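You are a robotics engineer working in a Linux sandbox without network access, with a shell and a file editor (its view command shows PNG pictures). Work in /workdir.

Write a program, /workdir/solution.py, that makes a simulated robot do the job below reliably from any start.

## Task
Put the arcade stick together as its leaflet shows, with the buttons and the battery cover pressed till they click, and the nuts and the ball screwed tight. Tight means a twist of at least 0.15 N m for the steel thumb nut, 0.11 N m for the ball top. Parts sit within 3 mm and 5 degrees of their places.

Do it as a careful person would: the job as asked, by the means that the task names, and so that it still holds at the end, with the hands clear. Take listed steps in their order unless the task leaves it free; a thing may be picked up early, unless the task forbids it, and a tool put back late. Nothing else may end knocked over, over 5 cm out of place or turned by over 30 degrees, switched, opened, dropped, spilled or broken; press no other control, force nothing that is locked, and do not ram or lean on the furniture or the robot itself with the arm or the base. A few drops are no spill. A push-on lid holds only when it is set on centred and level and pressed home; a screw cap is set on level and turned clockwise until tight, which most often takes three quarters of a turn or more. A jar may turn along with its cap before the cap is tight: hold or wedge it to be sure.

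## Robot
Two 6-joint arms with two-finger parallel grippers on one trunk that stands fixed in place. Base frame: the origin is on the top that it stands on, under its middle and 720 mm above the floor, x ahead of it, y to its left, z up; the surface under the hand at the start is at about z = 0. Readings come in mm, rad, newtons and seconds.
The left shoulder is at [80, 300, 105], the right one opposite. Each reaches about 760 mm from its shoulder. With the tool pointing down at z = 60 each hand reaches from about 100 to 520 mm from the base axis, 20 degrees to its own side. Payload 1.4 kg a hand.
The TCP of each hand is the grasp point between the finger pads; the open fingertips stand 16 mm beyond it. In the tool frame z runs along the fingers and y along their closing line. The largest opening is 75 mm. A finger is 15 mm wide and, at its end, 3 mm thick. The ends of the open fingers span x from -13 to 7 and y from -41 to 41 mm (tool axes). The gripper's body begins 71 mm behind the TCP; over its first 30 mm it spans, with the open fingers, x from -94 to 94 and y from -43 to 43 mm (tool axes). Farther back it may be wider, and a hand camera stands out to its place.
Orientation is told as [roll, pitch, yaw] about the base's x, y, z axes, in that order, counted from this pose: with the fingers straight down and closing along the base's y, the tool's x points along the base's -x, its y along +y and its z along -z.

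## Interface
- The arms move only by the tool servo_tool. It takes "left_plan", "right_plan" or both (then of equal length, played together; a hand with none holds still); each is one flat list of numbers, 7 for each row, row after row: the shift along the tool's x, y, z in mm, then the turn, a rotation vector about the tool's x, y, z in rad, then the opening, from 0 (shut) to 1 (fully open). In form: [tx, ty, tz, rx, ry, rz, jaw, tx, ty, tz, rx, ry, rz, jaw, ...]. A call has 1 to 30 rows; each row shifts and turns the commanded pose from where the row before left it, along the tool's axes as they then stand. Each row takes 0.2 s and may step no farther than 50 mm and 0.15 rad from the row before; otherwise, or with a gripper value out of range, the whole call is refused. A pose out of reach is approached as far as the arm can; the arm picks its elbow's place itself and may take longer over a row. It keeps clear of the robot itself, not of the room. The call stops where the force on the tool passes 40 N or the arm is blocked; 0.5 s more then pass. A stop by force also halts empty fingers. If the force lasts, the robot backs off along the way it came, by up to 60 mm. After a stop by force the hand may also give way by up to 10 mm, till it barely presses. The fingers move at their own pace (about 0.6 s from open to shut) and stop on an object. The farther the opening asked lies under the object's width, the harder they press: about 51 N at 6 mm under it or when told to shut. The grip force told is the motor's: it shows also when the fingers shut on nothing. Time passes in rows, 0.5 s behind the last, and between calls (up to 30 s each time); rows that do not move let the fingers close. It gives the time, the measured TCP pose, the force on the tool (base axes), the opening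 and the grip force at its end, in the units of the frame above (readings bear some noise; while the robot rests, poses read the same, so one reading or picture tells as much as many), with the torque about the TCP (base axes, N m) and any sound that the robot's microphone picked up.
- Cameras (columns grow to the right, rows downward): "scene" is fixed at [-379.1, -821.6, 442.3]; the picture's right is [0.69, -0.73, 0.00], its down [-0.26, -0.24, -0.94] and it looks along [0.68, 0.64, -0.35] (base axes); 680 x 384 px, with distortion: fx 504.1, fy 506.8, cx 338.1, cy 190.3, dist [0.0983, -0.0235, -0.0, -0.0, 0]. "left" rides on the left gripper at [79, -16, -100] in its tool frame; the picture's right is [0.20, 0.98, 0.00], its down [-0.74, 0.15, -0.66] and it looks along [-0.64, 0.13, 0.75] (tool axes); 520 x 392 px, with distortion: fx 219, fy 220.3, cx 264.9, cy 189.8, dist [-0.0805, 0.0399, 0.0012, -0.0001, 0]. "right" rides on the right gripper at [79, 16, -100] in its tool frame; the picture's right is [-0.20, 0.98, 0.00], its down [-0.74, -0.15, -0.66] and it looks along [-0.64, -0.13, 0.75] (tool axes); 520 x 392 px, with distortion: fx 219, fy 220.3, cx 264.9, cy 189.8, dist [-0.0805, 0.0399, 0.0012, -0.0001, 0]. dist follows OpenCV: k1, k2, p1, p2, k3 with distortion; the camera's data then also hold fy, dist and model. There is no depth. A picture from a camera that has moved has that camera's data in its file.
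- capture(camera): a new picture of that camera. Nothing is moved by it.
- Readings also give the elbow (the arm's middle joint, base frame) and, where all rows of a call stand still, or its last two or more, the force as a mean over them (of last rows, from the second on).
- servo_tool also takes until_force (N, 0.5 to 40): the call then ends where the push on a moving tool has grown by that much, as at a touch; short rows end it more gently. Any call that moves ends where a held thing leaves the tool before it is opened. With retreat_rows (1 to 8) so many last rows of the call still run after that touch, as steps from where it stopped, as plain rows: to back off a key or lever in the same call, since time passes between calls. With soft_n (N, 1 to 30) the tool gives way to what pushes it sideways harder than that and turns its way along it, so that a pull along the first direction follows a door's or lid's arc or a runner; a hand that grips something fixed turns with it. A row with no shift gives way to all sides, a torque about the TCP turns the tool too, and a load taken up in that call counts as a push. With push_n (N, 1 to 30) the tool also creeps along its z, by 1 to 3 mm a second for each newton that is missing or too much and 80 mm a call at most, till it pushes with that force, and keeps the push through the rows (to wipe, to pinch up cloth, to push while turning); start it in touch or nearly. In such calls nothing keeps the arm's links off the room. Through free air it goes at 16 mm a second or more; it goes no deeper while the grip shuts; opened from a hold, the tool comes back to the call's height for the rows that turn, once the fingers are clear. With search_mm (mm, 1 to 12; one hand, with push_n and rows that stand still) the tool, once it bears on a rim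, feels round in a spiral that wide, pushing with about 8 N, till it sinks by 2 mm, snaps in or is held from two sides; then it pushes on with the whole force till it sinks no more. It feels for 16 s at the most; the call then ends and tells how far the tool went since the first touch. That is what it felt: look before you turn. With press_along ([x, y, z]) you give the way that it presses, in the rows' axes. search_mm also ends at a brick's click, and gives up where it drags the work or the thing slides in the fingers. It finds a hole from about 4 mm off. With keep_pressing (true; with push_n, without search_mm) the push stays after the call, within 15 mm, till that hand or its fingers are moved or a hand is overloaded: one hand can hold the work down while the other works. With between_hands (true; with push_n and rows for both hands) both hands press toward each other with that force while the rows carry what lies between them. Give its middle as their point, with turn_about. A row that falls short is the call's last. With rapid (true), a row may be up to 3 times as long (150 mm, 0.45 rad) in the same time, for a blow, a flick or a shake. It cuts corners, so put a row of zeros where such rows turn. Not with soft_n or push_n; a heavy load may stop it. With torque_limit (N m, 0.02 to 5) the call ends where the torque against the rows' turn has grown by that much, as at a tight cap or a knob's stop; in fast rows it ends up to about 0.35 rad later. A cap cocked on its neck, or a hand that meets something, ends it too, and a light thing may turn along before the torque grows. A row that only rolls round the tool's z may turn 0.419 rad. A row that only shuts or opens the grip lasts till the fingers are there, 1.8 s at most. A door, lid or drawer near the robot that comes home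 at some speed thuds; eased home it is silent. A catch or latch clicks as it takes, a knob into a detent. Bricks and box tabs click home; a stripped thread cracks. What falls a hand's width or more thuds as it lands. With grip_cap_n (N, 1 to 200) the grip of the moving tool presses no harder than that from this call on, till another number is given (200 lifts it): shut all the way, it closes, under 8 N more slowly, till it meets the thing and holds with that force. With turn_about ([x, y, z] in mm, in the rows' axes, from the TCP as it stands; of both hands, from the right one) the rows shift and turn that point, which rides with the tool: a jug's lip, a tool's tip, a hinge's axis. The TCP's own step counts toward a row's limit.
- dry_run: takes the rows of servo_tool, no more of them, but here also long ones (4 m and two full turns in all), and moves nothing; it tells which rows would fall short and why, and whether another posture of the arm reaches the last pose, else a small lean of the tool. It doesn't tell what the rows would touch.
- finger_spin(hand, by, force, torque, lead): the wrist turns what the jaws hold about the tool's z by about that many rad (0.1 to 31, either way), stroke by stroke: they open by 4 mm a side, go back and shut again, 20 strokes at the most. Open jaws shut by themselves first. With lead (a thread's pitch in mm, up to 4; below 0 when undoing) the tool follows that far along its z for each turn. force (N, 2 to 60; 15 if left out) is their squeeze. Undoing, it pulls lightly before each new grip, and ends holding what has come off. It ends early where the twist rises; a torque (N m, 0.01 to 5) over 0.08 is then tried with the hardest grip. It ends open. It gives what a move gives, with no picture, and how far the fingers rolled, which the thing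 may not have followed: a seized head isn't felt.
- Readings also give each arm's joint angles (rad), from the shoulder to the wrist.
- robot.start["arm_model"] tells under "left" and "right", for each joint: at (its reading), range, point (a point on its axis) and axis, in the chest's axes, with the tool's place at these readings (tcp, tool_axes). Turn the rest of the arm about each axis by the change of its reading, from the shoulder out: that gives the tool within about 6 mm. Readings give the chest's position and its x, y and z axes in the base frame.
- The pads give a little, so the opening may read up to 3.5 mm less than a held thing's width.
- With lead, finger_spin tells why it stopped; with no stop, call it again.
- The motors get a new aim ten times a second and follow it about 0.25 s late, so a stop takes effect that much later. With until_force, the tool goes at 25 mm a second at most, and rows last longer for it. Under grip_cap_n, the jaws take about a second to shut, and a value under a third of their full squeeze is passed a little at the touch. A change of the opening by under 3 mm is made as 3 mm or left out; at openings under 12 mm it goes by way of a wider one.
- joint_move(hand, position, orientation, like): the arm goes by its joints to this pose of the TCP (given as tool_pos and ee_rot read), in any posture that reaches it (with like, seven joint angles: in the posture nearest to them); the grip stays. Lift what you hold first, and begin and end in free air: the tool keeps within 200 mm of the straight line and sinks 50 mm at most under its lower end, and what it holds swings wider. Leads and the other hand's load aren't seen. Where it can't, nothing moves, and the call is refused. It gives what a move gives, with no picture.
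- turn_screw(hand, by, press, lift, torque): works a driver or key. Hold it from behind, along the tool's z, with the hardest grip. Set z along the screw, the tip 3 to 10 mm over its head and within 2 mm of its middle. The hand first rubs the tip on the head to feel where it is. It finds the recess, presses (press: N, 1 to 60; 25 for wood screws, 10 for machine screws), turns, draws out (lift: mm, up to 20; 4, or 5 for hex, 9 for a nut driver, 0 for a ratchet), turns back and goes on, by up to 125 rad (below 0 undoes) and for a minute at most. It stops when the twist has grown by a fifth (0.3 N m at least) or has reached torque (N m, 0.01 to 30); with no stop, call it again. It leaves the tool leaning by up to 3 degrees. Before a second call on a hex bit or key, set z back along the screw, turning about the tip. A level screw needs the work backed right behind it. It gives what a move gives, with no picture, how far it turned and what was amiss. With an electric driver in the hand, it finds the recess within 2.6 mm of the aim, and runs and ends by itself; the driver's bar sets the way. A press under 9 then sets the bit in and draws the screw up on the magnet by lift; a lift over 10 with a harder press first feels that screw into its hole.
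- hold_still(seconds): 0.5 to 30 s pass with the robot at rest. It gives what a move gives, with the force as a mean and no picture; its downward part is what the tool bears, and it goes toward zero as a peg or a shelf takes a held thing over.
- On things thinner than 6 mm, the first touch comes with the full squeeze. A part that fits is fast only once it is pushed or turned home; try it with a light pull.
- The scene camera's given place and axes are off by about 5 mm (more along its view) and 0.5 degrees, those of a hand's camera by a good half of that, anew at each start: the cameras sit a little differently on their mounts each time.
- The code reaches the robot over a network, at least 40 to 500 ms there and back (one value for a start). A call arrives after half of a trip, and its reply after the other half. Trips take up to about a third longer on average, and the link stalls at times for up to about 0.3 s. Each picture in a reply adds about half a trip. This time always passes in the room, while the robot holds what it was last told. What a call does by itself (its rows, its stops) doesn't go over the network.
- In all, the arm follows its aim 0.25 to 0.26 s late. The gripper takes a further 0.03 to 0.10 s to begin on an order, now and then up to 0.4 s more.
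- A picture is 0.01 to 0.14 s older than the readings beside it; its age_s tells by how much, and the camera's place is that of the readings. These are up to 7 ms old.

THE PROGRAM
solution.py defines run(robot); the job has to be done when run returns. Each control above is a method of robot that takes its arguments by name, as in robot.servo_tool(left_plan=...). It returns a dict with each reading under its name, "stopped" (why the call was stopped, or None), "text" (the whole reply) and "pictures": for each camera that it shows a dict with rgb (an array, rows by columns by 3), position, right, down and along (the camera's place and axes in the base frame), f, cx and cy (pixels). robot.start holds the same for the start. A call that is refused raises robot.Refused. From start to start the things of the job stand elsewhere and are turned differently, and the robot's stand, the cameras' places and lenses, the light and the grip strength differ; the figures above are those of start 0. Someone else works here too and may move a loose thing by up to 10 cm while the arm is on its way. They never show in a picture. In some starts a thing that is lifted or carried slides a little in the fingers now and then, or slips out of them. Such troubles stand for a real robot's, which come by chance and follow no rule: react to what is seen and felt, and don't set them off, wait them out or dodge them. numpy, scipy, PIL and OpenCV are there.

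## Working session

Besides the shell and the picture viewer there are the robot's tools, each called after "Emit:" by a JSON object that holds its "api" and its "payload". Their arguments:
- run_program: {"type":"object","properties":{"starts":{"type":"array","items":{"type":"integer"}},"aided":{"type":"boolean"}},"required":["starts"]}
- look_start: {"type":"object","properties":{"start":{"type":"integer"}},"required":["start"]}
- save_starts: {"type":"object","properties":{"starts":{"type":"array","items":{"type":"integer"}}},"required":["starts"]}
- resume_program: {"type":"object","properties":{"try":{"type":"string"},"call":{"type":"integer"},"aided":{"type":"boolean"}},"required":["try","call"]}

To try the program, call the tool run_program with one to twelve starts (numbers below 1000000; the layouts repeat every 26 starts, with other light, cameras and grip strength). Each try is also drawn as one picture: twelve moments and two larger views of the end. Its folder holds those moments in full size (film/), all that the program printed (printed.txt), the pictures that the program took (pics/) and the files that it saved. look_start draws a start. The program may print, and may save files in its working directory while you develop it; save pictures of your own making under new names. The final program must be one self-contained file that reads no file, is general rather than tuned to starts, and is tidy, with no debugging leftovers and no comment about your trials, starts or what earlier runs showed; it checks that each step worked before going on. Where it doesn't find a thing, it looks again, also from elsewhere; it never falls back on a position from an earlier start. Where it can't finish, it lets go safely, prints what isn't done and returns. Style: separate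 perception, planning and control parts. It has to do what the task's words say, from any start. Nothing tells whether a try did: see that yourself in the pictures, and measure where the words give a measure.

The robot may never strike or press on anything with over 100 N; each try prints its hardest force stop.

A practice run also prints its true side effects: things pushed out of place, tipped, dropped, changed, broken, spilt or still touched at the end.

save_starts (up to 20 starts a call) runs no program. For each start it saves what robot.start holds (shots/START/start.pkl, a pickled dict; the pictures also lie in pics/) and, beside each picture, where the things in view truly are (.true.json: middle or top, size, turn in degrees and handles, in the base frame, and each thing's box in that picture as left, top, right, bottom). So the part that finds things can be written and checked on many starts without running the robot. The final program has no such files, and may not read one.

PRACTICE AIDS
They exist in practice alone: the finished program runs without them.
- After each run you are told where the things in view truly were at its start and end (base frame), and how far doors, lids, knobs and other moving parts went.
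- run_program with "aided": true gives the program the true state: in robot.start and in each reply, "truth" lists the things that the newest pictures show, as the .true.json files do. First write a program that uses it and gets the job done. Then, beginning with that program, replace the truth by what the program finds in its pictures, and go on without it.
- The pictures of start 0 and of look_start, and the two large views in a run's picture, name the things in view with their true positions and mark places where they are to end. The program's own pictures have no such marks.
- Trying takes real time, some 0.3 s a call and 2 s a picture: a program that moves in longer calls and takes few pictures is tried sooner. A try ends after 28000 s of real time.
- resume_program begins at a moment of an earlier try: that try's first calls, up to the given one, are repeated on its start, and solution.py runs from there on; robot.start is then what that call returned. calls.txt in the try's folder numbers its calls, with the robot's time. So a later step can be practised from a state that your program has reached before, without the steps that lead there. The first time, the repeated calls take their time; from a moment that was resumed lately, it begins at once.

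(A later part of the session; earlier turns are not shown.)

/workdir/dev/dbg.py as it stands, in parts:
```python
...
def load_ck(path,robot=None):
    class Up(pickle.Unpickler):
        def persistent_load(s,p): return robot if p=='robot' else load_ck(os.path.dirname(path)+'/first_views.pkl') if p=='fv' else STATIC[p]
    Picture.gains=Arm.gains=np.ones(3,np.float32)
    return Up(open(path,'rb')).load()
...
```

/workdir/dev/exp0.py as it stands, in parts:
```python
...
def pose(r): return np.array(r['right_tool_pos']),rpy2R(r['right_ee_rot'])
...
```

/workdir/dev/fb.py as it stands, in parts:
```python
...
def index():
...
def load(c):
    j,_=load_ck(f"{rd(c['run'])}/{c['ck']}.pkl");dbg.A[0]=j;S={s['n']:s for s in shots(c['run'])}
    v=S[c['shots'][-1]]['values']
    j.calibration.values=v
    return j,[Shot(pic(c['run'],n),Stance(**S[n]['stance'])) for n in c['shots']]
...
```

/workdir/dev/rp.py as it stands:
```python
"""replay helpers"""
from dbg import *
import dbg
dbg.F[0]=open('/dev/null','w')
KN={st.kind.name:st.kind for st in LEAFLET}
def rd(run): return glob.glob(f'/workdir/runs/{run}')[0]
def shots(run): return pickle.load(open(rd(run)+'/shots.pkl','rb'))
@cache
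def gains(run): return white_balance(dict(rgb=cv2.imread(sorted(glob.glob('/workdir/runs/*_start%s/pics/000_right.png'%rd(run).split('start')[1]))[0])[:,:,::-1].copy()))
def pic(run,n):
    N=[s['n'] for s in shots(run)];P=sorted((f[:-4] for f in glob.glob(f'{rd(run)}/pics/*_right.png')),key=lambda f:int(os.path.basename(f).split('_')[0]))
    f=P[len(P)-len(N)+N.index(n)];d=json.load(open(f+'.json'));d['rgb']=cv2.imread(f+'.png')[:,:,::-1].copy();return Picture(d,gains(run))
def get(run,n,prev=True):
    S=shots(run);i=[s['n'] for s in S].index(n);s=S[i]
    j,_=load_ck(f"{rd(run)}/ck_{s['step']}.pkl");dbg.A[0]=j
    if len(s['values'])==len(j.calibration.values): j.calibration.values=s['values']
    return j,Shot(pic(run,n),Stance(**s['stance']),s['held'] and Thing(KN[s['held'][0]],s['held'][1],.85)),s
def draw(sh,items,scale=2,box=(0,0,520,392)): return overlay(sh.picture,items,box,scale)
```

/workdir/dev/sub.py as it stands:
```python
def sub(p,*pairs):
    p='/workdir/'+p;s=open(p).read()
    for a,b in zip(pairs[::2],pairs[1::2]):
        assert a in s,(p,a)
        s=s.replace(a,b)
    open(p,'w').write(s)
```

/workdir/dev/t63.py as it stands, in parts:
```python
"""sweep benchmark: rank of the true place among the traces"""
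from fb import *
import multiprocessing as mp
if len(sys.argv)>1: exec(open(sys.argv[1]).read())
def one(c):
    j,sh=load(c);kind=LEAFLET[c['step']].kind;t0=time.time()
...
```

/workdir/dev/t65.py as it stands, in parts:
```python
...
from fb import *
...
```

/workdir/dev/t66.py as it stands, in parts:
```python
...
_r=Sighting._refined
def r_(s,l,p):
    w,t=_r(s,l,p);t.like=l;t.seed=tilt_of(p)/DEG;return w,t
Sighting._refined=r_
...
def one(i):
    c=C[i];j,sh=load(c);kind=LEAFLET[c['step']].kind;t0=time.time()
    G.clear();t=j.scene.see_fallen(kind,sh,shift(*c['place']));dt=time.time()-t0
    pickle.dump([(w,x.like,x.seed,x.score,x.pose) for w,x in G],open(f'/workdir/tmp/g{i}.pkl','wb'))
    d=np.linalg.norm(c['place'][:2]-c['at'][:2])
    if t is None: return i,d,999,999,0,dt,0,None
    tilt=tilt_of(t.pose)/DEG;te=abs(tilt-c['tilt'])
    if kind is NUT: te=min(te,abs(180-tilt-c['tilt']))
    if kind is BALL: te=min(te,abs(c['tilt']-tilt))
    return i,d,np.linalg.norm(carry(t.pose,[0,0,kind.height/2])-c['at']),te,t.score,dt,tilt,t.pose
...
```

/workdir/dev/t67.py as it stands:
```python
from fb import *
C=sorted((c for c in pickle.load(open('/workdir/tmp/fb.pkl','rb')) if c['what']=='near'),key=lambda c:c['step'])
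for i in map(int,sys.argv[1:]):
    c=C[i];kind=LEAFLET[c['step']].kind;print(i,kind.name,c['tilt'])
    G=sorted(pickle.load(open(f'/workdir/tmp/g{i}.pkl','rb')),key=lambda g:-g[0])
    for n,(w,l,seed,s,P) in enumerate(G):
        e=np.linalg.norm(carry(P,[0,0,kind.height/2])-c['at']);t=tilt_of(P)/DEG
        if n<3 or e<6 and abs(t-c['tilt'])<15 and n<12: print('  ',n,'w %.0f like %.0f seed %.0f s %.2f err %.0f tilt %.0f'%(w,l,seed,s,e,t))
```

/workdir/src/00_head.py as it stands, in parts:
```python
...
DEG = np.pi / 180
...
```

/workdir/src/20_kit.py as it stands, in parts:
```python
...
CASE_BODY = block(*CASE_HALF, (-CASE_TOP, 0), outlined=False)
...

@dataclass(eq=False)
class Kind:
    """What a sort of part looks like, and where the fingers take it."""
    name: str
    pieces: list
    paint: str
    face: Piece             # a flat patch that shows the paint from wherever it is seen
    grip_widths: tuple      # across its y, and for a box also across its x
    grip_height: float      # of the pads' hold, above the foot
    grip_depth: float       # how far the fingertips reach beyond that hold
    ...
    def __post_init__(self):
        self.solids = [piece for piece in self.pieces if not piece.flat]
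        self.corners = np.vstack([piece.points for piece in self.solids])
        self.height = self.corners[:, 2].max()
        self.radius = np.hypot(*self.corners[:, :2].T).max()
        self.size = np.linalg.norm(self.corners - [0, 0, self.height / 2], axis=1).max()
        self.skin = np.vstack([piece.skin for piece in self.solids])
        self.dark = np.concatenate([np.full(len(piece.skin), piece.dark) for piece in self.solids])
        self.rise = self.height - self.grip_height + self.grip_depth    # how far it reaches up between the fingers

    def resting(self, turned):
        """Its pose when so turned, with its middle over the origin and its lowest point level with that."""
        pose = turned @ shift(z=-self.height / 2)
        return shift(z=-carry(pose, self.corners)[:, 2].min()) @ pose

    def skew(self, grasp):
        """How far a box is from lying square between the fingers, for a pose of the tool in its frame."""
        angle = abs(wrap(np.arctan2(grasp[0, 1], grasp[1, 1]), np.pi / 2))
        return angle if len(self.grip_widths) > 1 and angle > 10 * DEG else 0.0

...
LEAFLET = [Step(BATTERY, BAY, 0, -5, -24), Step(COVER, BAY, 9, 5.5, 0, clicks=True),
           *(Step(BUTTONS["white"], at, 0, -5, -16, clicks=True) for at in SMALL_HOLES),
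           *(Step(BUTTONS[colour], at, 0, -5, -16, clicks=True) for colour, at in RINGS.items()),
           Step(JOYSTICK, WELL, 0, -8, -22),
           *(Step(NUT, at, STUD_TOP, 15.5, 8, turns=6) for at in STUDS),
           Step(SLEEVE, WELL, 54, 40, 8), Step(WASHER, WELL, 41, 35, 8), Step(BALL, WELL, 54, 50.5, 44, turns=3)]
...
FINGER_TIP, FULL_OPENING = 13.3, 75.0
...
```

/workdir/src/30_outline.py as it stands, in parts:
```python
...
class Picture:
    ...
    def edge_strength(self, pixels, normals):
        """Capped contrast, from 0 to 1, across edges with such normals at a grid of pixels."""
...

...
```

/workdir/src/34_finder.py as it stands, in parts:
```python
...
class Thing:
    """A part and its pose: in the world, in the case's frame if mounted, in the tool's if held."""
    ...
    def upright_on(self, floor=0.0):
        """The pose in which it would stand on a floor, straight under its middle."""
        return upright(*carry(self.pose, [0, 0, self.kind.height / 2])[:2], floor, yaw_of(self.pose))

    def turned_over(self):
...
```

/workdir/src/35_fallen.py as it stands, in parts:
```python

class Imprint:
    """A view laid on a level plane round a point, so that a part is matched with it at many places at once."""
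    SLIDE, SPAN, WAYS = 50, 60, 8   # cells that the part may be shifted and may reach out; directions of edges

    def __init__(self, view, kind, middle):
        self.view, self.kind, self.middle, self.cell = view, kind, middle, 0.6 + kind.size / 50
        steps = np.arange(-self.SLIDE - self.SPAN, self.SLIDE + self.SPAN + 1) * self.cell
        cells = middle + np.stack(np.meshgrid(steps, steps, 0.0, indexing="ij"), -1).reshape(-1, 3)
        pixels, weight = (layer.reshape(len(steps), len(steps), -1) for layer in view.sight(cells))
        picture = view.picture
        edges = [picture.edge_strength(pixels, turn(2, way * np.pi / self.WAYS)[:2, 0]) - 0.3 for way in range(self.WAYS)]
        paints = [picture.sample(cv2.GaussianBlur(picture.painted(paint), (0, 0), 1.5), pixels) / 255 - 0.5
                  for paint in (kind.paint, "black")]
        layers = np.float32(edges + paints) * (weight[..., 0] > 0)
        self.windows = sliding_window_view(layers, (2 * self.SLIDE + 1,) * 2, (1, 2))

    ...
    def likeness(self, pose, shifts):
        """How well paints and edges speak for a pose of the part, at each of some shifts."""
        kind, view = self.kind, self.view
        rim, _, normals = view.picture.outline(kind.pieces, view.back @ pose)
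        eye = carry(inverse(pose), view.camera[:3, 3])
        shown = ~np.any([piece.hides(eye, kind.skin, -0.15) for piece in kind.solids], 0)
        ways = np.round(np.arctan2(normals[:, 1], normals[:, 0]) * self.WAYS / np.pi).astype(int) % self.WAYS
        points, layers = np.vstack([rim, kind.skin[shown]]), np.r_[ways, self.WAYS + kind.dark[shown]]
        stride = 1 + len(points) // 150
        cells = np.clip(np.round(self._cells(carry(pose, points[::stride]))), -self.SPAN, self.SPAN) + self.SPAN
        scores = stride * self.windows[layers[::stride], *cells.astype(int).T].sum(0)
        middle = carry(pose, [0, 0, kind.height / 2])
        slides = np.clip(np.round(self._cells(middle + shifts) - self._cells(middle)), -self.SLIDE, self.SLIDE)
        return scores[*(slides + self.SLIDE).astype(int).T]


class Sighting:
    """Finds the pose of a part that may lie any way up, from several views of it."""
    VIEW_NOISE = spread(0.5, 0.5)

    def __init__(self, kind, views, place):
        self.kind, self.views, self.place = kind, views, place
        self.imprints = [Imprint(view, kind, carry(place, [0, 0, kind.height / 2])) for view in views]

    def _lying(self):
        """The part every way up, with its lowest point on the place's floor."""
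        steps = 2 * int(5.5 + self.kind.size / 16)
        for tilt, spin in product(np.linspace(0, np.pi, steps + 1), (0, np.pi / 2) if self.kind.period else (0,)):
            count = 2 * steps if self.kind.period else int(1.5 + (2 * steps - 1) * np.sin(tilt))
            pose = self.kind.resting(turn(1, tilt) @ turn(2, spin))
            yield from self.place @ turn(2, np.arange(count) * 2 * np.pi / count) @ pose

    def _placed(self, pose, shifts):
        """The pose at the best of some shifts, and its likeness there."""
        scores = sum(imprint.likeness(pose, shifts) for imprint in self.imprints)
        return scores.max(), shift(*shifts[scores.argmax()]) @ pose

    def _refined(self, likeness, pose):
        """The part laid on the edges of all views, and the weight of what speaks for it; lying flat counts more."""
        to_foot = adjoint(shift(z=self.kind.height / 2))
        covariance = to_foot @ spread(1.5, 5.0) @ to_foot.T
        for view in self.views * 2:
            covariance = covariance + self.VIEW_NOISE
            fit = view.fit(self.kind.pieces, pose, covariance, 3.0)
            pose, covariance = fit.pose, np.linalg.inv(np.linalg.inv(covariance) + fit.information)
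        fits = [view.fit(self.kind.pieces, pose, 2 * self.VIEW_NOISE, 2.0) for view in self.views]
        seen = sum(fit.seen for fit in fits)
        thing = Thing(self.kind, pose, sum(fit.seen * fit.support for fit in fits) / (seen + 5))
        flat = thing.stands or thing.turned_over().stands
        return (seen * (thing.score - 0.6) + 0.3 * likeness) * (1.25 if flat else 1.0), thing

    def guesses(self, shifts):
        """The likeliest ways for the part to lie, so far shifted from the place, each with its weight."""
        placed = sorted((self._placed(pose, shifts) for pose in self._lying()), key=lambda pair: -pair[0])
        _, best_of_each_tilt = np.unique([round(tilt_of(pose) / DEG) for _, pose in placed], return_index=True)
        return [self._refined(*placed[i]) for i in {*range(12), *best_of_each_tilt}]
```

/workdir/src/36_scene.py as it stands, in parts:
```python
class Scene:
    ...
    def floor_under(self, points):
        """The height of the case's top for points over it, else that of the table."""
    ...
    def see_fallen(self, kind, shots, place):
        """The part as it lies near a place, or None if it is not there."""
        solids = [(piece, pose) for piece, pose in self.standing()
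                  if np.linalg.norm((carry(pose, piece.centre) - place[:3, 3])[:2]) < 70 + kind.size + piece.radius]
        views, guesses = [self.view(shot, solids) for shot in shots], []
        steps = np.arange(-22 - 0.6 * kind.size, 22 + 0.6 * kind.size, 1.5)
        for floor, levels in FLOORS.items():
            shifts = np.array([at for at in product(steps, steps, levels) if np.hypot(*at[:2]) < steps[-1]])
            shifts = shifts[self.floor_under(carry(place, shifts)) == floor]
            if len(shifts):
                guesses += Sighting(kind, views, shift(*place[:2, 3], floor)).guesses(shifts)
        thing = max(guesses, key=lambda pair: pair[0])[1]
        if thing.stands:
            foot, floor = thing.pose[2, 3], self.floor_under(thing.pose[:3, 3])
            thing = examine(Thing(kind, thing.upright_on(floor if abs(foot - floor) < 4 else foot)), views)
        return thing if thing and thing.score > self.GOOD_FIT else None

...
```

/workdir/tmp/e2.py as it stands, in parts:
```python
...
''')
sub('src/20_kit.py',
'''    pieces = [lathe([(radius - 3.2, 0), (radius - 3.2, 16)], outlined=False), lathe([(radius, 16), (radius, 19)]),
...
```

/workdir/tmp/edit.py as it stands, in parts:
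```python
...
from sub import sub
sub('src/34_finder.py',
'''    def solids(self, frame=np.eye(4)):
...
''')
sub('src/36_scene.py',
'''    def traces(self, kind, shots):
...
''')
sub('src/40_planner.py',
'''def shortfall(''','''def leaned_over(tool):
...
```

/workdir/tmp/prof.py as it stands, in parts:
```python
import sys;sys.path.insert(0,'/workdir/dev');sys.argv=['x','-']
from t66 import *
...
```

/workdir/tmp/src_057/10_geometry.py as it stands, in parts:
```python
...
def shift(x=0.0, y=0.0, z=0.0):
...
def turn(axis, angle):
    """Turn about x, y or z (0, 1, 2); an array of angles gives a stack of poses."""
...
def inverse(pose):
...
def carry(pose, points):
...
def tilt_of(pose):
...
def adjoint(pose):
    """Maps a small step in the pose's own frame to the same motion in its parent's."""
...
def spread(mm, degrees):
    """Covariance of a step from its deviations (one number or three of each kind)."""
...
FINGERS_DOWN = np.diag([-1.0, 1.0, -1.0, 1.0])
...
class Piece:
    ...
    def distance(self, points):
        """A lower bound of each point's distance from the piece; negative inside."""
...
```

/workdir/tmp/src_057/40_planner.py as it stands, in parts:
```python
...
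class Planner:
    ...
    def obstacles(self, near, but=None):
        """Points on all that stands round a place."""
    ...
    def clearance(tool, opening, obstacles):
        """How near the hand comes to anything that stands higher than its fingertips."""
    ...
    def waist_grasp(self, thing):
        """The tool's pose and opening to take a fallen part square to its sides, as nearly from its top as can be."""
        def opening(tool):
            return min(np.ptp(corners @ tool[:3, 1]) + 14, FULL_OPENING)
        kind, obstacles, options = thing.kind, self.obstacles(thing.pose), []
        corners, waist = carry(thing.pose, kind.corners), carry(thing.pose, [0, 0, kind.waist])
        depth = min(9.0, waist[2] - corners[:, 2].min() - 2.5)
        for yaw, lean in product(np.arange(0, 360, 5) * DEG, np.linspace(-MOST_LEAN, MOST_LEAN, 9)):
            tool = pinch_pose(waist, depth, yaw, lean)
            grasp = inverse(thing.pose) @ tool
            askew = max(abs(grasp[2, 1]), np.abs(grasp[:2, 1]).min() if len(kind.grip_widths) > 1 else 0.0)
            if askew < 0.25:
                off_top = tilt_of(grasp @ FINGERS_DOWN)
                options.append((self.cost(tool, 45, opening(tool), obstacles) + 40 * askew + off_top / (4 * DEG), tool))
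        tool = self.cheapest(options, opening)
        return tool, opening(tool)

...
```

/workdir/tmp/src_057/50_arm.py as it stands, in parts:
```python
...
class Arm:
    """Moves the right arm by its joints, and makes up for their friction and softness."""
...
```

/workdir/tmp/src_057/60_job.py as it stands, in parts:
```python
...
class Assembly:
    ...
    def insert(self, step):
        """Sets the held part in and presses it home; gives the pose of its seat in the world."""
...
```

```bash
cd /workdir && python - <<'EOF'
import sys;sys.path.insert(0,'/workdir/dev')
from sub import sub
sub('src/35_fallen.py','''        edges = [picture.edge_strength(pixels, turn(2, way * np.pi / self.WAYS)[:2, 0]) - 0.3 for way in range(self.WAYS)]
''','''        edges = [picture.edge_strength(pixels, normal) for normal in turn(2, np.arange(self.WAYS) * np.pi / self.WAYS)[:, :2, 0]]
        edges = [cv2.blur(cv2.dilate(edge, np.ones((3, 3))), (3, 3)) - self.BASE for edge in edges]
''','''    SLIDE, SPAN''','''    BASE = 0.4
    SLIDE, SPAN''',
'''        flat = thing.stands or thing.turned_over().stands
''','''        flat = any(end.stands and abs(end.pose[2, 3] - self.place[2, 3]) < 3 for end in (thing, thing.turned_over()))
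''')
EOF
time OMP_NUM_THREADS=1 python dev/t66.py - 108 109 94 134 81 65 58 93 36 162 26 && python dev/t67.py 108 109 94 134 81 65
```

```text
108 joystick unit [ 276. -119.   75.] 78 off 34 z46 | err 2 tilt 80 s 0.81 t 83 ok
109 joystick unit [ 276. -119.   75.] 78 off 52 z46 | err 2 tilt 79 s 0.83 t 151 ok
94 purple button [ 290. -238.   53.] 29 off 3 z46 | err 1 tilt 32 s 0.72 t 11 ok
134 thumb nut [ 249. -274.   11.] 90 off 5 z0 | err 9 tilt 85 s 0.65 t 17 WRONG
81 red button [ 308. -349.   14.] 180 off 11 z0 | err 2 tilt 173 s 0.84 t 20 ok
65 green button [ 521. -226.   14.] 177 off 12 z0 | err 2 tilt 166 s 0.81 t 10 ok
58 white button [ 369. -560.   14.] 80 off 24 z0 | err 1 tilt 80 s 0.72 t 6 ok
93 purple button [ 212. -249.   50.] 48 off 4 z46 | err 2 tilt 48 s 0.87 t 7 ok
36 white button [ 312. -287.   54.] 40 off 3 z46 | err 4 tilt 55 s 0.66 t 18 ok
162 dust washer [231. -12.   6.] 180 off 10 z0 | err 2 tilt 178 s 0.96 t 7 ok
26 battery cover [ 211. -116.   53.] 0 off 27 z0 | err 1 tilt 0 s 0.99 t 29 ok
0.62 right 10 wrong 1; 0.66 right 9 wrong 0; 0.7 right 9 wrong 0; 0.73 right 7 wrong 0; of 11 t 32.6
108 joystick unit 78
   0 w 296 like 338 seed 80 s 0.81 err 2 tilt 80
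   1 w 290 like 356 seed 80 s 0.82 err 2 tilt 79
   2 w 207 like 407 seed 90 s 0.70 err 4 tilt 82
   7 w -54 like 330 seed 90 s 0.42 err 4 tilt 88
   10 w -104 like 313 seed 70 s 0.43 err 4 tilt 68
   11 w -109 like 222 seed 60 s 0.45 err 4 tilt 67
109 joystick unit 78
   0 w 322 like 404 seed 80 s 0.83 err 2 tilt 79
   1 w 303 like 331 seed 70 s 0.84 err 1 tilt 78
   2 w 21 like 346 seed 120 s 0.51 err 22 tilt 120
   5 w -44 like 341 seed 90 s 0.46 err 3 tilt 87
94 purple button 29
   0 w 80 like 203 seed 45 s 0.72 err 1 tilt 32
   1 w 79 like 206 seed 30 s 0.72 err 1 tilt 30
   2 w 79 like 205 seed 45 s 0.72 err 1 tilt 34
   3 w 72 like 212 seed 45 s 0.66 err 0 tilt 32
   4 w 72 like 201 seed 30 s 0.68 err 0 tilt 29
   5 w 70 like 204 seed 15 s 0.66 err 1 tilt 16
   7 w 65 like 207 seed 15 s 0.62 err 1 tilt 15
134 thumb nut 90
   0 w 11 like 16 seed 90 s 0.65 err 9 tilt 85
   1 w 11 like 19 seed 105 s 0.64 err 3 tilt 106
   2 w 10 like 15 seed 120 s 0.66 err 5 tilt 117
81 red button 180
   0 w 30 like 12 seed 180 s 0.84 err 2 tilt 173
   1 w 29 like 40 seed 150 s 0.74 err 3 tilt 149
   2 w 27 like 35 seed 150 s 0.74 err 3 tilt 147
65 green button 177
   0 w 46 like 35 seed 165 s 0.81 err 2 tilt 166
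   1 w 29 like 32 seed 150 s 0.75 err 2 tilt 147
   2 w 28 like 31 seed 165 s 0.75 err 2 tilt 158
   8 w 9 like 15 seed 180 s 0.63 err 4 tilt 174
real	3m13.875s
user	5m48.706s
sys	0m1.203s
```

```bash
cd /workdir && python - <<'EOF'
import sys;sys.path.insert(0,'/workdir/dev')
from sub import sub
sub('src/35_fallen.py','''        edges = [picture.edge_strength(pixels, normal) for normal in turn(2, np.arange(self.WAYS) * np.pi / self.WAYS)[:, :2, 0]]
        edges = [cv2.blur(cv2.dilate(edge, np.ones((3, 3))), (3, 3)) - self.BASE for edge in edges]
''','''        sharp = [picture.edge_strength(pixels, turn(2, way * np.pi / self.WAYS)[:2, 0]) for way in range(self.WAYS)]
        edges = [(edge + cv2.blur(cv2.dilate(edge, np.ones((3, 3))), (3, 3))) / 2 - 0.35 for edge in sharp]
''','''    BASE = 0.4
''','')
EOF
time OMP_NUM_THREADS=1 python dev/t66.py - 108 109 94 134 81 65 58 93 36 162 26 && python dev/t67.py 108 36; (OMP_NUM_THREADS=1 nohup python dev/t66.py - easy neg > tmp/t66_all.txt 2>&1 &)
```

```text
108 joystick unit [ 276. -119.   75.] 78 off 34 z46 | err 2 tilt 80 s 0.81 t 68 ok
109 joystick unit [ 276. -119.   75.] 78 off 52 z46 | err 2 tilt 79 s 0.84 t 123 ok
94 purple button [ 290. -238.   53.] 29 off 3 z46 | err 1 tilt 30 s 0.72 t 6 ok
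134 thumb nut [ 249. -274.   11.] 90 off 5 z0 | err 5 tilt 115 s 0.66 t 13 WRONG
81 red button [ 308. -349.   14.] 180 off 11 z0 | err 2 tilt 173 s 0.84 t 19 ok
65 green button [ 521. -226.   14.] 177 off 12 z0 | err 2 tilt 166 s 0.81 t 9 ok
58 white button [ 369. -560.   14.] 80 off 24 z0 | err 1 tilt 79 s 0.72 t 7 ok
93 purple button [ 212. -249.   50.] 48 off 4 z46 | err 2 tilt 48 s 0.87 t 11 ok
36 white button [ 312. -287.   54.] 40 off 3 z46 | err 4 tilt 55 s 0.66 t 10 ok
162 dust washer [231. -12.   6.] 180 off 10 z0 | err 2 tilt 178 s 0.96 t 7 ok
26 battery cover [ 211. -116.   53.] 0 off 27 z0 | err 1 tilt 0 s 0.99 t 27 ok
0.62 right 10 wrong 1; 0.66 right 9 wrong 1; 0.7 right 9 wrong 0; 0.73 right 7 wrong 0; of 11 t 27.2
108 joystick unit 78
   0 w 259 like 215 seed 80 s 0.81 err 2 tilt 80
   1 w 82 like 199 seed 100 s 0.63 err 25 tilt 102
   2 w 28 like 220 seed 120 s 0.56 err 20 tilt 120
   7 w -93 like 190 seed 70 s 0.47 err 4 tilt 69
   10 w -225 like 232 seed 80 s 0.33 err 4 tilt 82
36 white button 40
   0 w 24 like 56 seed 60 s 0.66 err 4 tilt 55
   1 w 18 like 39 seed 30 s 0.65 err 2 tilt 26
   2 w 13 like 57 seed 75 s 0.56 err 6 tilt 74
real	2m42.063s
user	4m52.432s
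sys	0m0.909s
```

```bash
cd /workdir && sleep 570; cat tmp/t66_all.txt; ls -t tmp/g*.pkl | head -3
```

```text
tmp/g113.pkl
tmp/g107.pkl
tmp/g106.pkl
```

```bash
cd /workdir && sleep 575; cat tmp/t66_all.txt; ls tmp/g*.pkl | wc -l
```

```text
1 battery pack [ 378. -573.   15.] 90 off 22 z0 | err 3 tilt 179 s 0.88 t 13 WRONG
3 battery pack [ 171. -537.   15.] 90 off 3 z0 | err 2 tilt 176 s 0.86 t 12 WRONG
4 battery pack [ 166. -544.   15.] 90 off 6 z0 | err 2 tilt 173 s 0.90 t 13 WRONG
5 battery pack [ 166. -563.   15.] 90 off 15 z0 | err 3 tilt 176 s 0.86 t 14 WRONG
9 battery pack [ 342. -380.   15.] 90 off 13 z0 | err 1 tilt 176 s 0.83 t 22 WRONG
10 battery pack [ 314. -412.   15.] 90 off 5 z0 | err 2 tilt 172 s 0.86 t 11 WRONG
14 battery pack [ 138. -516.   15.] 90 off 9 z0 | err 2 tilt 179 s 0.90 t 9 WRONG
17 battery pack [339.  23.  15.] 90 off 8 z0 | err 1 tilt 178 s 0.82 t 11 WRONG
31 battery cover [ 298. -344.   53.] 0 off 20 z46 | err 4 tilt 23 s 0.82 t 22 WRONG
45 white button [231. -98.  14.] 180 off 171 z46 | err 165 tilt 89 s 0.61 t 6 WRONG
46 white button [231. -98.  14.] 180 off 199 z46 | err 210 tilt 0 s 1.00 t 4 WRONG
59 white button [ 369. -560.   14.] 80 off 346 z46 | err 353 tilt 0 s 1.00 t 5 WRONG
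118 joystick unit [ 322. -132.   84.] 0 off 134 z46 | err 126 tilt 107 s 0.70 t 50 WRONG
119 joystick unit [ 322. -132.   84.] 0 off 171 z46 | err 235 tilt 108 s 0.62 t 51 WRONG
132 thumb nut [ 249. -274.   11.] 90 off 174 z46 | err 177 tilt 101 s 0.64 t 9 WRONG
0.62 right 89 wrong 14; 0.66 right 89 wrong 12; 0.7 right 89 wrong 11; 0.73 right 89 wrong 11; of 158 t 12.5
170
```

```bash
cd /workdir && sleep 500; cat tmp/t66_all.txt; ls tmp/g*.pkl | wc -l
```

```text
1 battery pack [ 378. -573.   15.] 90 off 22 z0 | err 3 tilt 179 s 0.88 t 13 WRONG
3 battery pack [ 171. -537.   15.] 90 off 3 z0 | err 2 tilt 176 s 0.86 t 12 WRONG
4 battery pack [ 166. -544.   15.] 90 off 6 z0 | err 2 tilt 173 s 0.90 t 13 WRONG
5 battery pack [ 166. -563.   15.] 90 off 15 z0 | err 3 tilt 176 s 0.86 t 14 WRONG
9 battery pack [ 342. -380.   15.] 90 off 13 z0 | err 1 tilt 176 s 0.83 t 22 WRONG
10 battery pack [ 314. -412.   15.] 90 off 5 z0 | err 2 tilt 172 s 0.86 t 11 WRONG
14 battery pack [ 138. -516.   15.] 90 off 9 z0 | err 2 tilt 179 s 0.90 t 9 WRONG
17 battery pack [339.  23.  15.] 90 off 8 z0 | err 1 tilt 178 s 0.82 t 11 WRONG
31 battery cover [ 298. -344.   53.] 0 off 20 z46 | err 4 tilt 23 s 0.82 t 22 WRONG
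45 white button [231. -98.  14.] 180 off 171 z46 | err 165 tilt 89 s 0.61 t 6 WRONG
46 white button [231. -98.  14.] 180 off 199 z46 | err 210 tilt 0 s 1.00 t 4 WRONG
59 white button [ 369. -560.   14.] 80 off 346 z46 | err 353 tilt 0 s 1.00 t 5 WRONG
118 joystick unit [ 322. -132.   84.] 0 off 134 z46 | err 126 tilt 107 s 0.70 t 50 WRONG
119 joystick unit [ 322. -132.   84.] 0 off 171 z46 | err 235 tilt 108 s 0.62 t 51 WRONG
132 thumb nut [ 249. -274.   11.] 90 off 174 z46 | err 177 tilt 101 s 0.64 t 9 WRONG
0.62 right 89 wrong 14; 0.66 right 89 wrong 12; 0.7 right 89 wrong 11; 0.73 right 89 wrong 11; of 158 t 12.5
170
```

```bash
cd /workdir && python dev/t67.py 31 1 9 118 132 45 58 && OMP_NUM_THREADS=1 python dev/t65.py 31 118 132 9
```

```text
31 battery cover 0
   0 w 144 like 270 seed 0 s 0.82 err 4 tilt 23
   1 w 144 like 270 seed 0 s 0.82 err 4 tilt 23
   2 w 144 like 269 seed 0 s 0.82 err 4 tilt 23
1 battery pack 90
   0 w 164 like 198 seed 180 s 0.88 err 3 tilt 179
   1 w 158 like 215 seed 77 s 0.93 err 2 tilt 89
   2 w 153 like 220 seed 167 s 0.82 err 3 tilt 178
   3 w 130 like 210 seed 90 s 0.81 err 2 tilt 91
   4 w 128 like 207 seed 103 s 0.80 err 2 tilt 91
   5 w 94 like 214 seed 116 s 0.71 err 3 tilt 102
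   6 w 89 like 260 seed 77 s 0.63 err 4 tilt 78
   9 w 87 like 243 seed 77 s 0.64 err 3 tilt 78
   11 w 84 like 248 seed 64 s 0.63 err 3 tilt 78
9 battery pack 90
   0 w 100 like 116 seed 180 s 0.83 err 1 tilt 176
   1 w 89 like 175 seed 77 s 0.75 err 2 tilt 90
   2 w 74 like 126 seed 90 s 0.75 err 2 tilt 87
118 joystick unit 0
   0 w 2 like -66 seed 110 s 0.70 err 126 tilt 107
   1 w -1 like -84 seed 100 s 0.67 err 125 tilt 101
   2 w -85 like -102 seed 90 s 0.43 err 122 tilt 94
132 thumb nut 90
   0 w 10 like 27 seed 105 s 0.64 err 177 tilt 101
   1 w 9 like 22 seed 90 s 0.63 err 173 tilt 93
   2 w 6 like 27 seed 135 s 0.56 err 172 tilt 134
45 white button 180
   0 w 22 like 70 seed 90 s 0.61 err 165 tilt 89
   1 w 20 like 68 seed 90 s 0.59 err 165 tilt 91
   2 w 20 like 68 seed 105 s 0.59 err 187 tilt 105
58 white button 80
   0 w 44 like 99 seed 75 s 0.72 err 1 tilt 79
   1 w 44 like 102 seed 60 s 0.71 err 1 tilt 79
   2 w 41 like 92 seed 75 s 0.72 err 1 tilt 79
   6 w 7 like 98 seed 60 s 0.41 err 3 tilt 66
   7 w 1 like 92 seed 75 s 0.37 err 1 tilt 76
   8 w -1 like 93 seed 75 s 0.35 err 6 tilt 77
```

View /workdir/tmp/m.png

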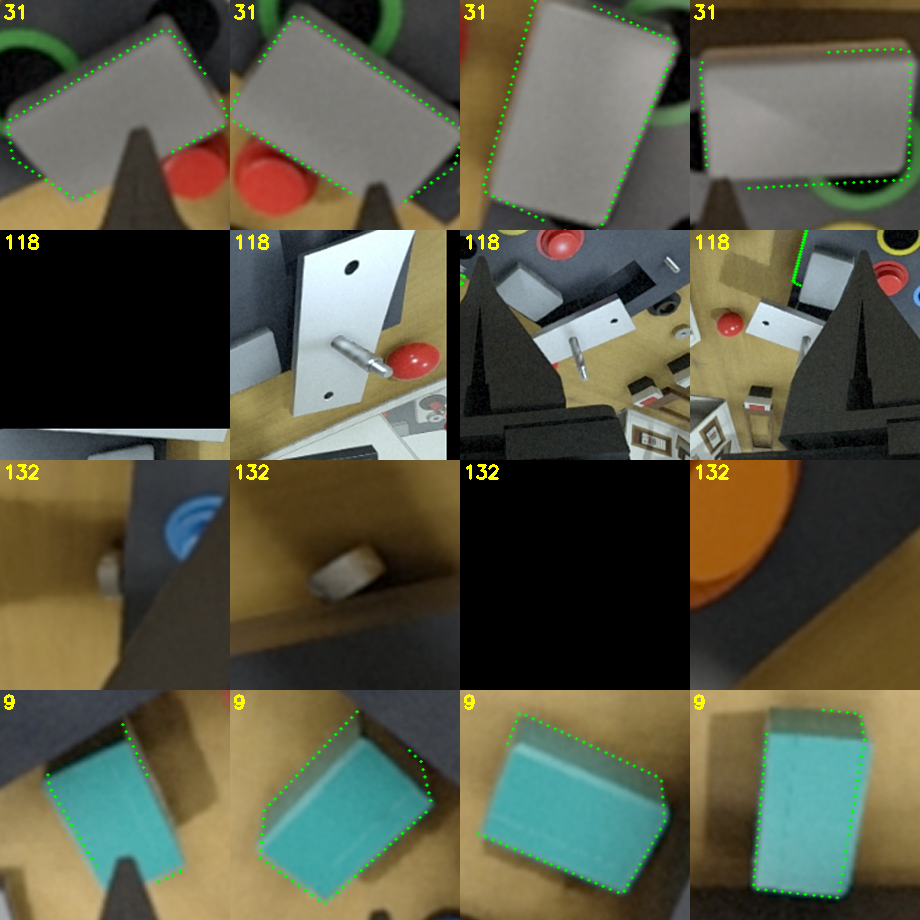

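```bash
cd /workdir && python - <<'EOF'
s=open('/workdir/src/35_fallen.py').read()
s=s[:s.index('class Sighting:')]+'''class Sighting:
    """Finds the pose of a part that may lie any way up near a place on a level floor, from several views of it."""
    VIEW_NOISE = spread(0.5, 0.5)
    FREE, FLAT = spread(1.5, 5.0), spread([1.5, 1.5, 0.5], [0.5, 0.5, 5.0])

    def __init__(self, kind, views, place, solids):
        self.kind, self.views, self.place, self.solids = kind, views, place, solids
        self.imprints = [Imprint(view, kind, carry(place, kind.middle)) for view in views]

    def _lying(self):
        """The part every way up, with its lowest point on the floor."""
        steps = 2 * int(5.5 + self.kind.size / 16)
        for tilt, spin in product(np.linspace(0, np.pi, steps + 1), (0, np.pi / 2) if self.kind.period else (0,)):
            count = 2 * steps if self.kind.period else int(1.5 + (2 * steps - 1) * np.sin(tilt))
            pose = self.kind.resting(turn(1, tilt) @ turn(2, spin))
            yield from self.place @ turn(2, np.arange(count) * 2 * np.pi / count) @ pose

    def _has_room(self, pose):
        """Whether the part is clear of the known solids, or nearly."""
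        skin = carry(pose, self.kind.skin)
        return sum(np.mean(piece.distance(carry(inverse(at), skin)) < 1) for piece, at in self.solids) < 0.3

    def _seeds(self, poses, shifts, count):
        """Of some poses, each at its likeliest shift, so many of the best and the best of each tilt and spin."""
        scores = (sum(imprint.likeness(pose, shifts) for imprint in self.imprints) for pose in poses)
        placed = [(score.max(), shift(*shifts[score.argmax()]) @ pose) for score, pose in zip(scores, poses)]
        placed = sorted((pair for pair in placed if pair[0] > 0 and self._has_room(pair[1])), key=lambda pair: -pair[0])
        firsts = {tuple(placed[i][1][2, :3].round(2)): i for i in reversed(range(len(placed)))}
        return [pair for i, pair in enumerate(placed) if i < count or i in firsts.values()]

    def _refined(self, likeness, pose, leeway):
        """The part laid on the edges of all views, and the weight of what speaks for it."""
        to_part = adjoint(inverse(pose) @ shift(*carry(pose, self.kind.middle)))
        covariance = to_part @ leeway @ to_part.T
        for view in self.views * 2:
            covariance = covariance + self.VIEW_NOISE
            fit = view.fit(self.kind.pieces, pose, covariance, 3.0)
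            pose, covariance = fit.pose, np.linalg.inv(np.linalg.inv(covariance) + fit.information)
        fits = [view.fit(self.kind.pieces, pose, 2 * self.VIEW_NOISE, 2.0) for view in self.views]
        seen = sum(fit.seen for fit in fits)
        thing = Thing(self.kind, pose, sum(fit.seen * fit.support for fit in fits) / (seen + 5))
        return Guess(seen * (thing.score - 0.6) + 0.3 * likeness, likeness, thing)

    def guesses(self, shifts):
        """The likeliest ways for the part to lie, so far shifted from the place; lying flat counts more."""
        poses, middle = list(self._lying()), shift(*self.kind.middle)
        guesses = [self._refined(*seed, self.FREE) for seed in self._seeds(poses, shifts, 12)]
        for best in sorted(guesses, key=lambda guess: guess.weight)[-2:]:
            for axis, angle in product((0, 1), (-10 * DEG, 10 * DEG)):
                tipped = best.thing.pose @ middle @ turn(axis, angle) @ inverse(middle)
                guesses.append(self._refined(best.likeness, tipped, self.FREE))
        for seed in self._seeds(list(filter(self.kind.lies_flat, poses)), shifts[shifts[:, 2] == 0], 3):
            guesses.append(self._refined(*seed, self.FLAT))
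            guesses[-1].weight *= 1.25
        return [guess for guess in guesses if self._has_room(guess.thing.pose)]
'''
s=s.replace('''
class Imprint:''','''
@dataclass
class Guess:
    weight: float       # of all that speaks for it
    likeness: float     # of the rough pose that it came from
    thing: Thing


class Imprint:''').replace("carry(pose, [0, 0, kind.height / 2])","carry(pose, kind.middle)")
open('/workdir/src/35_fallen.py','w').write(s)
import sys;sys.path.insert(0,'/workdir/dev')
from sub import sub
sub('src/20_kit.py','''        self.size = np.linalg.norm(self.corners - [0, 0, self.height / 2], axis=1).max()
''','''        self.middle = np.array([0, 0, self.height / 2])
        self.size = np.linalg.norm(self.corners - self.middle, axis=1).max()
''','''    def skew(self''','''    def lies_flat(self, pose):
        """Whether it is turned so as to rest on a face that lies under its middle."""
        corners = (self.corners - self.middle) @ pose[:3, :3].T
        foot = corners[corners[:, 2] < corners[:, 2].min() + 0.1, :2]
        return len(foot) > 3 and np.linalg.norm(foot.mean(0)) < 1

    def skew(self''','turned @ shift(z=-self.height / 2)','turned @ shift(*-self.middle)')
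sub('src/34_finder.py','carry(self.pose, [0, 0, self.kind.height / 2])','carry(self.pose, self.kind.middle)')
sub('src/36_scene.py','''                guesses += Sighting(kind, views, shift(*place[:2, 3], floor)).guesses(shifts)
        thing = max(guesses, key=lambda pair: pair[0])[1]
        if thing.stands:
''','''                in_the_way = [solid for solid in solids if floor == 0 or solid[0] is not CASE_BODY]
                guesses += Sighting(kind, views, shift(*place[:2, 3], floor), in_the_way).guesses(shifts)
        thing = max(guesses, key=lambda guess: guess.weight).thing if guesses else None
        if thing and thing.stands:
''')
sub('dev/t66.py',"""def r_(s,l,p):
    w,t=_r(s,l,p);t.like=l;t.seed=tilt_of(p)/DEG;return w,t""","""def r_(s,l,p,lee):
    g=_r(s,l,p,lee);g.seed=tilt_of(p)/DEG+1000*(lee is s.FLAT);return g""","[(w,x.like,x.seed,x.score,x.pose) for w,x in G]","[(g.weight,g.likeness,g.seed,g.thing.score,g.thing.pose) for g in G]")
EOF
cat > tmp/x.py <<'EOF'
import sys;sys.path.insert(0,'/workdir/dev')
from lib import *
for k in {s.kind for s in LEAFLET}:
    print(k.name,round(k.size),[(t,s) for t in range(0,181,15) for s in (0,90) if k.lies_flat(turn(1,t*DEG)@turn(2,s*DEG))])
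EOF
python tmp/x.py | grep -v -E 'green|yellow|red|purple|orange'; time OMP_NUM_THREADS=1 python dev/t66.py - 1 3 4 5 9 10 14 17 31 46 59 94 134 81 65 58 93 36 162 132 45
```

```text
ball top 18 [(0, 0), (0, 90), (165, 0), (165, 90), (180, 0), (180, 90)]
shaft sleeve 18 [(0, 0), (0, 90), (90, 0), (90, 90), (180, 0), (180, 90)]
white button 18 [(0, 0), (0, 90), (180, 0), (180, 90)]
thumb nut 12 [(0, 0), (0, 90), (90, 0), (90, 90), (180, 0), (180, 90)]
blue button 20 [(0, 0), (0, 90), (135, 0), (135, 90), (180, 0), (180, 90)]
dust washer 21 [(0, 0), (0, 90), (180, 0), (180, 90)]
battery cover 36 [(0, 0), (0, 90), (90, 0), (90, 90), (180, 0), (180, 90)]
joystick unit 65 [(0, 0), (0, 90), (180, 0), (180, 90)]
battery pack 35 [(0, 0), (0, 90), (90, 0), (90, 90), (180, 0), (180, 90)]
1 battery pack [ 378. -573.   15.] 90 off 22 z0 | err 2 tilt 91 s 0.81 t 26 ok
3 battery pack [ 171. -537.   15.] 90 off 3 z0 | err 2 tilt 90 s 0.79 t 19 ok
4 battery pack [ 166. -544.   15.] 90 off 6 z0 | err 1 tilt 91 s 0.89 t 19 ok
5 battery pack [ 166. -563.   15.] 90 off 15 z0 | err 2 tilt 91 s 0.87 t 28 ok
9 battery pack [ 342. -380.   15.] 90 off 13 z0 | err 1 tilt 176 s 0.84 t 36 WRONG
10 battery pack [ 314. -412.   15.] 90 off 5 z0 | err 1 tilt 90 s 0.79 t 28 ok
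14 battery pack [ 138. -516.   15.] 90 off 9 z0 | err 1 tilt 90 s 0.84 t 22 ok
17 battery pack [339.  23.  15.] 90 off 8 z0 | err 1 tilt 90 s 0.86 t 26 ok
31 battery cover [ 298. -344.   53.] 0 off 20 z46 | err 0 tilt 0 s 0.96 t 43 ok
46 white button [231. -98.  14.] 180 off 199 z46 | err 212 tilt 155 s 0.54 t 10 WRONG
59 white button [ 369. -560.   14.] 80 off 346 z46 | err 356 tilt 178 s 0.58 t 10 WRONG
94 purple button [ 290. -238.   53.] 29 off 3 z46 | err 0 tilt 26 s 0.74 t 9 ok
134 thumb nut [ 249. -274.   11.] 90 off 5 z0 | err 2 tilt 103 s 0.67 t 9 ok
81 red button [ 308. -349.   14.] 180 off 11 z0 | err 3 tilt 147 s 0.75 t 11 WRONG
65 green button [ 521. -226.   14.] 177 off 12 z0 | err 2 tilt 176 s 0.90 t 7 ok
58 white button [ 369. -560.   14.] 80 off 24 z0 | err 1 tilt 79 s 0.72 t 5 ok
93 purple button [ 212. -249.   50.] 48 off 4 z46 | err 2 tilt 48 s 0.88 t 5 ok
36 white button [ 312. -287.   54.] 40 off 3 z46 | err 2 tilt 39 s 0.94 t 7 ok
162 dust washer [231. -12.   6.] 180 off 10 z0 | err 2 tilt 179 s 0.96 t 6 ok
132 thumb nut [ 249. -274.   11.] 90 off 174 z46 | err 188 tilt 58 s 0.38 t 4 WRONG
45 white button [231. -98.  14.] 180 off 171 z46 | err 144 tilt 180 s 0.00 t 2 WRONG
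0.62 right 15 wrong 2; 0.66 right 15 wrong 2; 0.7 right 14 wrong 2; 0.73 right 13 wrong 2; of 21 t 15.7
real	2m48.976s
user	5m24.670s
sys	0m0.971s
```

```bash
cd /workdir && sed -i 's/if n<3 or e<6/if n<3 or seed>999 or e<6/' dev/t67.py && python dev/t67.py 9 81 1
```

```text
9 battery pack 90
   0 w 103 like 116 seed 1180 s 0.84 err 1 tilt 176
   1 w 90 like 175 seed 80 s 0.75 err 2 tilt 87
   2 w 89 like 126 seed 1090 s 0.74 err 2 tilt 90
   3 w 89 like 175 seed 90 s 0.75 err 2 tilt 87
   4 w 89 like 175 seed 77 s 0.75 err 2 tilt 90
   9 w 86 like 175 seed 100 s 0.74 err 2 tilt 90
   10 w 86 like 175 seed 90 s 0.74 err 2 tilt 90
   14 w 61 like 118 seed 1000 s 0.64 err 1 tilt 4
   15 w 61 like 118 seed 1000 s 0.64 err 1 tilt 4
   23 w 16 like 103 seed 1090 s 0.51 err 9 tilt 89
81 red button 180
   0 w 30 like 40 seed 139 s 0.75 err 3 tilt 147
   1 w 29 like 40 seed 150 s 0.74 err 3 tilt 149
   2 w 28 like 40 seed 159 s 0.74 err 3 tilt 150
   12 w 25 like 28 seed 1135 s 0.70 err 6 tilt 134
   15 w 25 like 9 seed 1180 s 0.82 err 2 tilt 179
   16 w 24 like 29 seed 1135 s 0.70 err 6 tilt 136
   23 w 16 like 30 seed 1135 s 0.63 err 6 tilt 135
1 battery pack 90
   0 w 164 like 210 seed 1090 s 0.81 err 2 tilt 91
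   1 w 161 like 208 seed 1090 s 0.81 err 2 tilt 91
   2 w 158 like 215 seed 77 s 0.93 err 2 tilt 89
   3 w 157 like 215 seed 99 s 0.93 err 2 tilt 89
   4 w 157 like 215 seed 89 s 0.93 err 2 tilt 89
   5 w 156 like 215 seed 79 s 0.92 err 2 tilt 89
   6 w 156 like 215 seed 89 s 0.92 err 2 tilt 89
   7 w 155 like 198 seed 1180 s 0.85 err 3 tilt 179
   9 w 130 like 210 seed 90 s 0.81 err 2 tilt 91
   11 w 128 like 207 seed 103 s 0.80 err 2 tilt 91
   25 w 78 like 168 seed 1000 s 0.63 err 2 tilt 1
   39 w 4 like 174 seed 1090 s 0.40 err 16 tilt 90
```

```bash
cd /workdir && python - <<'EOF'
import sys;sys.path.insert(0,'/workdir/dev')
from sub import sub
sub('src/35_fallen.py','spread([1.5, 1.5, 0.5], [0.5, 0.5, 5.0])','spread(1.5, [0.5, 0.5, 5.0])')
EOF
time OMP_NUM_THREADS=1 python dev/t63.py; (OMP_NUM_THREADS=1 nohup python dev/t66.py - hard easy neg > tmp/t66_all.txt 2>&1 &)
```

```text
041_start3 ck_r3 battery pack [ 225. -592.   15.] 90 rank None of 0 999.0
045_start115 ck_r3 battery pack [ -26. -104.   15.] 90 rank None of 0 999.0
045_start115 ck_r4 battery pack [ -35. -102.   15.] 90 rank None of 0 999.0
041_start13 ck_r1 battery cover [ 117. -253.   20.] 113 rank None of 12 33.0
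041_start10 ck_r1 white button [ 476. -304.   14.] 180 rank None of 2 505.0
041_start5 ck_r1 white button [ 330. -416.   14.] 0 rank None of 4 79.0
041_start13 ck_r2 white button [231. -98.  14.] 180 rank 3 of 4 [ -9.  -6. -14.]
041_start13 ck_r3 green button [ 460. -482.   16.] 80 rank None of 1 54.0
045_start112 ck_r2 orange button [ 522. -217.   23.] 109 rank None of 0 999.0
041_start2 ck_r2 joystick unit [ 276. -119.   75.] 78 rank 1 of 6 [ 33.  12. -29.]
041_start3 ck_r4 joystick unit [ 452. -144.   38.] 0 rank 1 of 11 [ 13. -26. -38.]
045_start119 ck_r1 joystick unit [ 322. -132.   84.] 0 rank 1 of 5 [-40.  13. -38.]
052_start272 ck_r1 joystick unit [ 420. -181.   38.] 0 rank None of 5 120.0
041_start10 ck_r5 thumb nut [ 249. -274.   11.] 90 rank 2 of 6 [  0.   5. -11.]
041_start7 ck_r4 thumb nut [181.  55.  11.] 90 rank 2 of 9 [  2.   9. -11.]
041_start9 ck_r4 thumb nut [372. -21.   5.] 0 rank 1 of 8 [-0.  1. -5.]
045_start108 ck_r3 thumb nut [304.  14.  11.] 90 rank 3 of 9 [  2.   8. -11.]
045_start122 ck_r2 shaft sleeve [91. 38.  8.] 90 rank None of 1 299.0
045_start128 ck_r8 dust washer [342. -56.  87.] 33 rank None of 4 224.0
041_start12 ck_r2 ball top [521.  75.  16.] 135 rank None of 1 380.0
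first 61 top3 67 top6 69 of 81 mean n 3.0 t 3.7
real	2m44.715s
user	5m14.384s
sys	0m2.678s
```

```bash
cd /workdir && cat > dev/t68.py <<'EOF'
"""is there a waist grasp for the poses that t66 found?"""
from fb import *
C=sorted((c for c in pickle.load(open('/workdir/tmp/fb.pkl','rb')) if c['what']=='near'),key=lambda c:c['step'])
Arm.may_pass=lambda s,*a:True
for i in map(int,sys.argv[1:]):
    c=C[i];kind=LEAFLET[c['step']].kind;G=pickle.load(open(f'/workdir/tmp/g{i}.pkl','rb'))
    if not G: continue
    w,l,seed,s,P=max(G,key=lambda g:g[0]);t=Thing(kind,P)
    if s<.66 or t.stands: continue
    j,_=load_ck(f"{rd(c['run'])}/{c['ck']}.pkl");dbg.A[0]=j
    try:
        T,o=j.planner.waist_grasp(t);r='lean %.0f rel %.0f clear %.0f tip z %.1f'%(tilt_of(T@FINGERS_DOWN)/DEG,tilt_of(inverse(P)@T@FINGERS_DOWN)/DEG,j.planner.clearance(T,o,j.planner.obstacles(T)),carry(T,[0,0,FINGER_TIP])[2])
    except Trouble as e: r='NO WAY'
    print(i,c['run'],kind.name,c['at'].round(),'tilt %.0f'%(tilt_of(P)/DEG),'axis',P[:3,2].round(1),r)
EOF
python - <<'EOF'
import pickle,numpy as np
C=sorted((c for c in pickle.load(open('/workdir/tmp/fb.pkl','rb')) if c['what']=='near'),key=lambda c:c['step'])
print([i for i,c in enumerate(C) if (c['at'][0]>470 or c['at'][2]>35) and c['tilt']>15 and np.linalg.norm(c['place'][:2]-c['at'][:2])<70])
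EOF
```

```text
[12, 36, 56, 65, 69, 74, 93, 94, 97, 108, 109, 114]
```

```bash
cd /workdir && OMP_NUM_THREADS=1 python dev/t68.py 12 36 56 65 69 74 93 94 108 114 134
```

```text
12 045_start128 battery pack [ 387. -180.   61.] tilt 89 axis [-0.9  0.3  0. ] lean 40 rel 49 clear 52 tip z 56.2
36 045_start108 white button [ 312. -287.   54.] tilt 39 axis [-0.5 -0.3  0.8] lean 40 rel 2 clear 22 tip z 51.6
56 045_start125 white button [ 518. -543.   14.] tilt 80 axis [-0.9  0.5  0.2] lean 40 rel 40 clear 18 tip z 9.1
65 041_start13 green button [ 521. -226.   14.] tilt 176 axis [-0.  0. -1.] lean 40 rel 140 clear 6 tip z 6.4
69 041_start5 green button [ 505. -435.   17.] tilt 94 axis [ 0.1 -1.  -0.1] NO WAY
74 041_start10 yellow button [ 549. -579.   16.] tilt 81 axis [0.4 0.9 0.2] NO WAY
93 045_start123 purple button [ 212. -249.   50.] tilt 48 axis [0.7 0.1 0.7] lean 20 rel 28 clear 1 tip z 46.3
94 045_start128 purple button [ 290. -238.   53.] tilt 26 axis [-0.4  0.   0.9] lean 30 rel 4 clear 33 tip z 49.7
108 041_start2 joystick unit [ 276. -119.   75.] tilt 80 axis [-0.7 -0.7  0.2] lean 40 rel 40 clear inf tip z 71.5
114 041_start5 joystick unit [ 241. -162.   84.] tilt 57 axis [-0.4 -0.7  0.5] lean 40 rel 17 clear inf tip z 86.0
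134 041_start10 thumb nut [ 249. -274.   11.] tilt 103 axis [-0.9 -0.4 -0.2] lean 40 rel 63 clear -2 tip z 6.2
```

```bash
cd /workdir && python - <<'EOF'
import sys;sys.path.insert(0,'/workdir/dev')
from sub import sub
sub('src/40_planner.py','''        depth = min(9.0, waist[2] - corners[:, 2].min() - 2.5)
''','''        depth = min(9.0, waist[2] - max(corners[:, 2].min(), self.scene.floor_under(waist)) - 2.5)
''')
EOF
sleep 560; cat tmp/t66_all.txt
```

```text
(no output)
```

```bash
cd /workdir && for i in $(seq 57); do [ -s tmp/t66_all.txt ] && break; sleep 10; done; cat tmp/t66_all.txt
```

```text
(no output)
```

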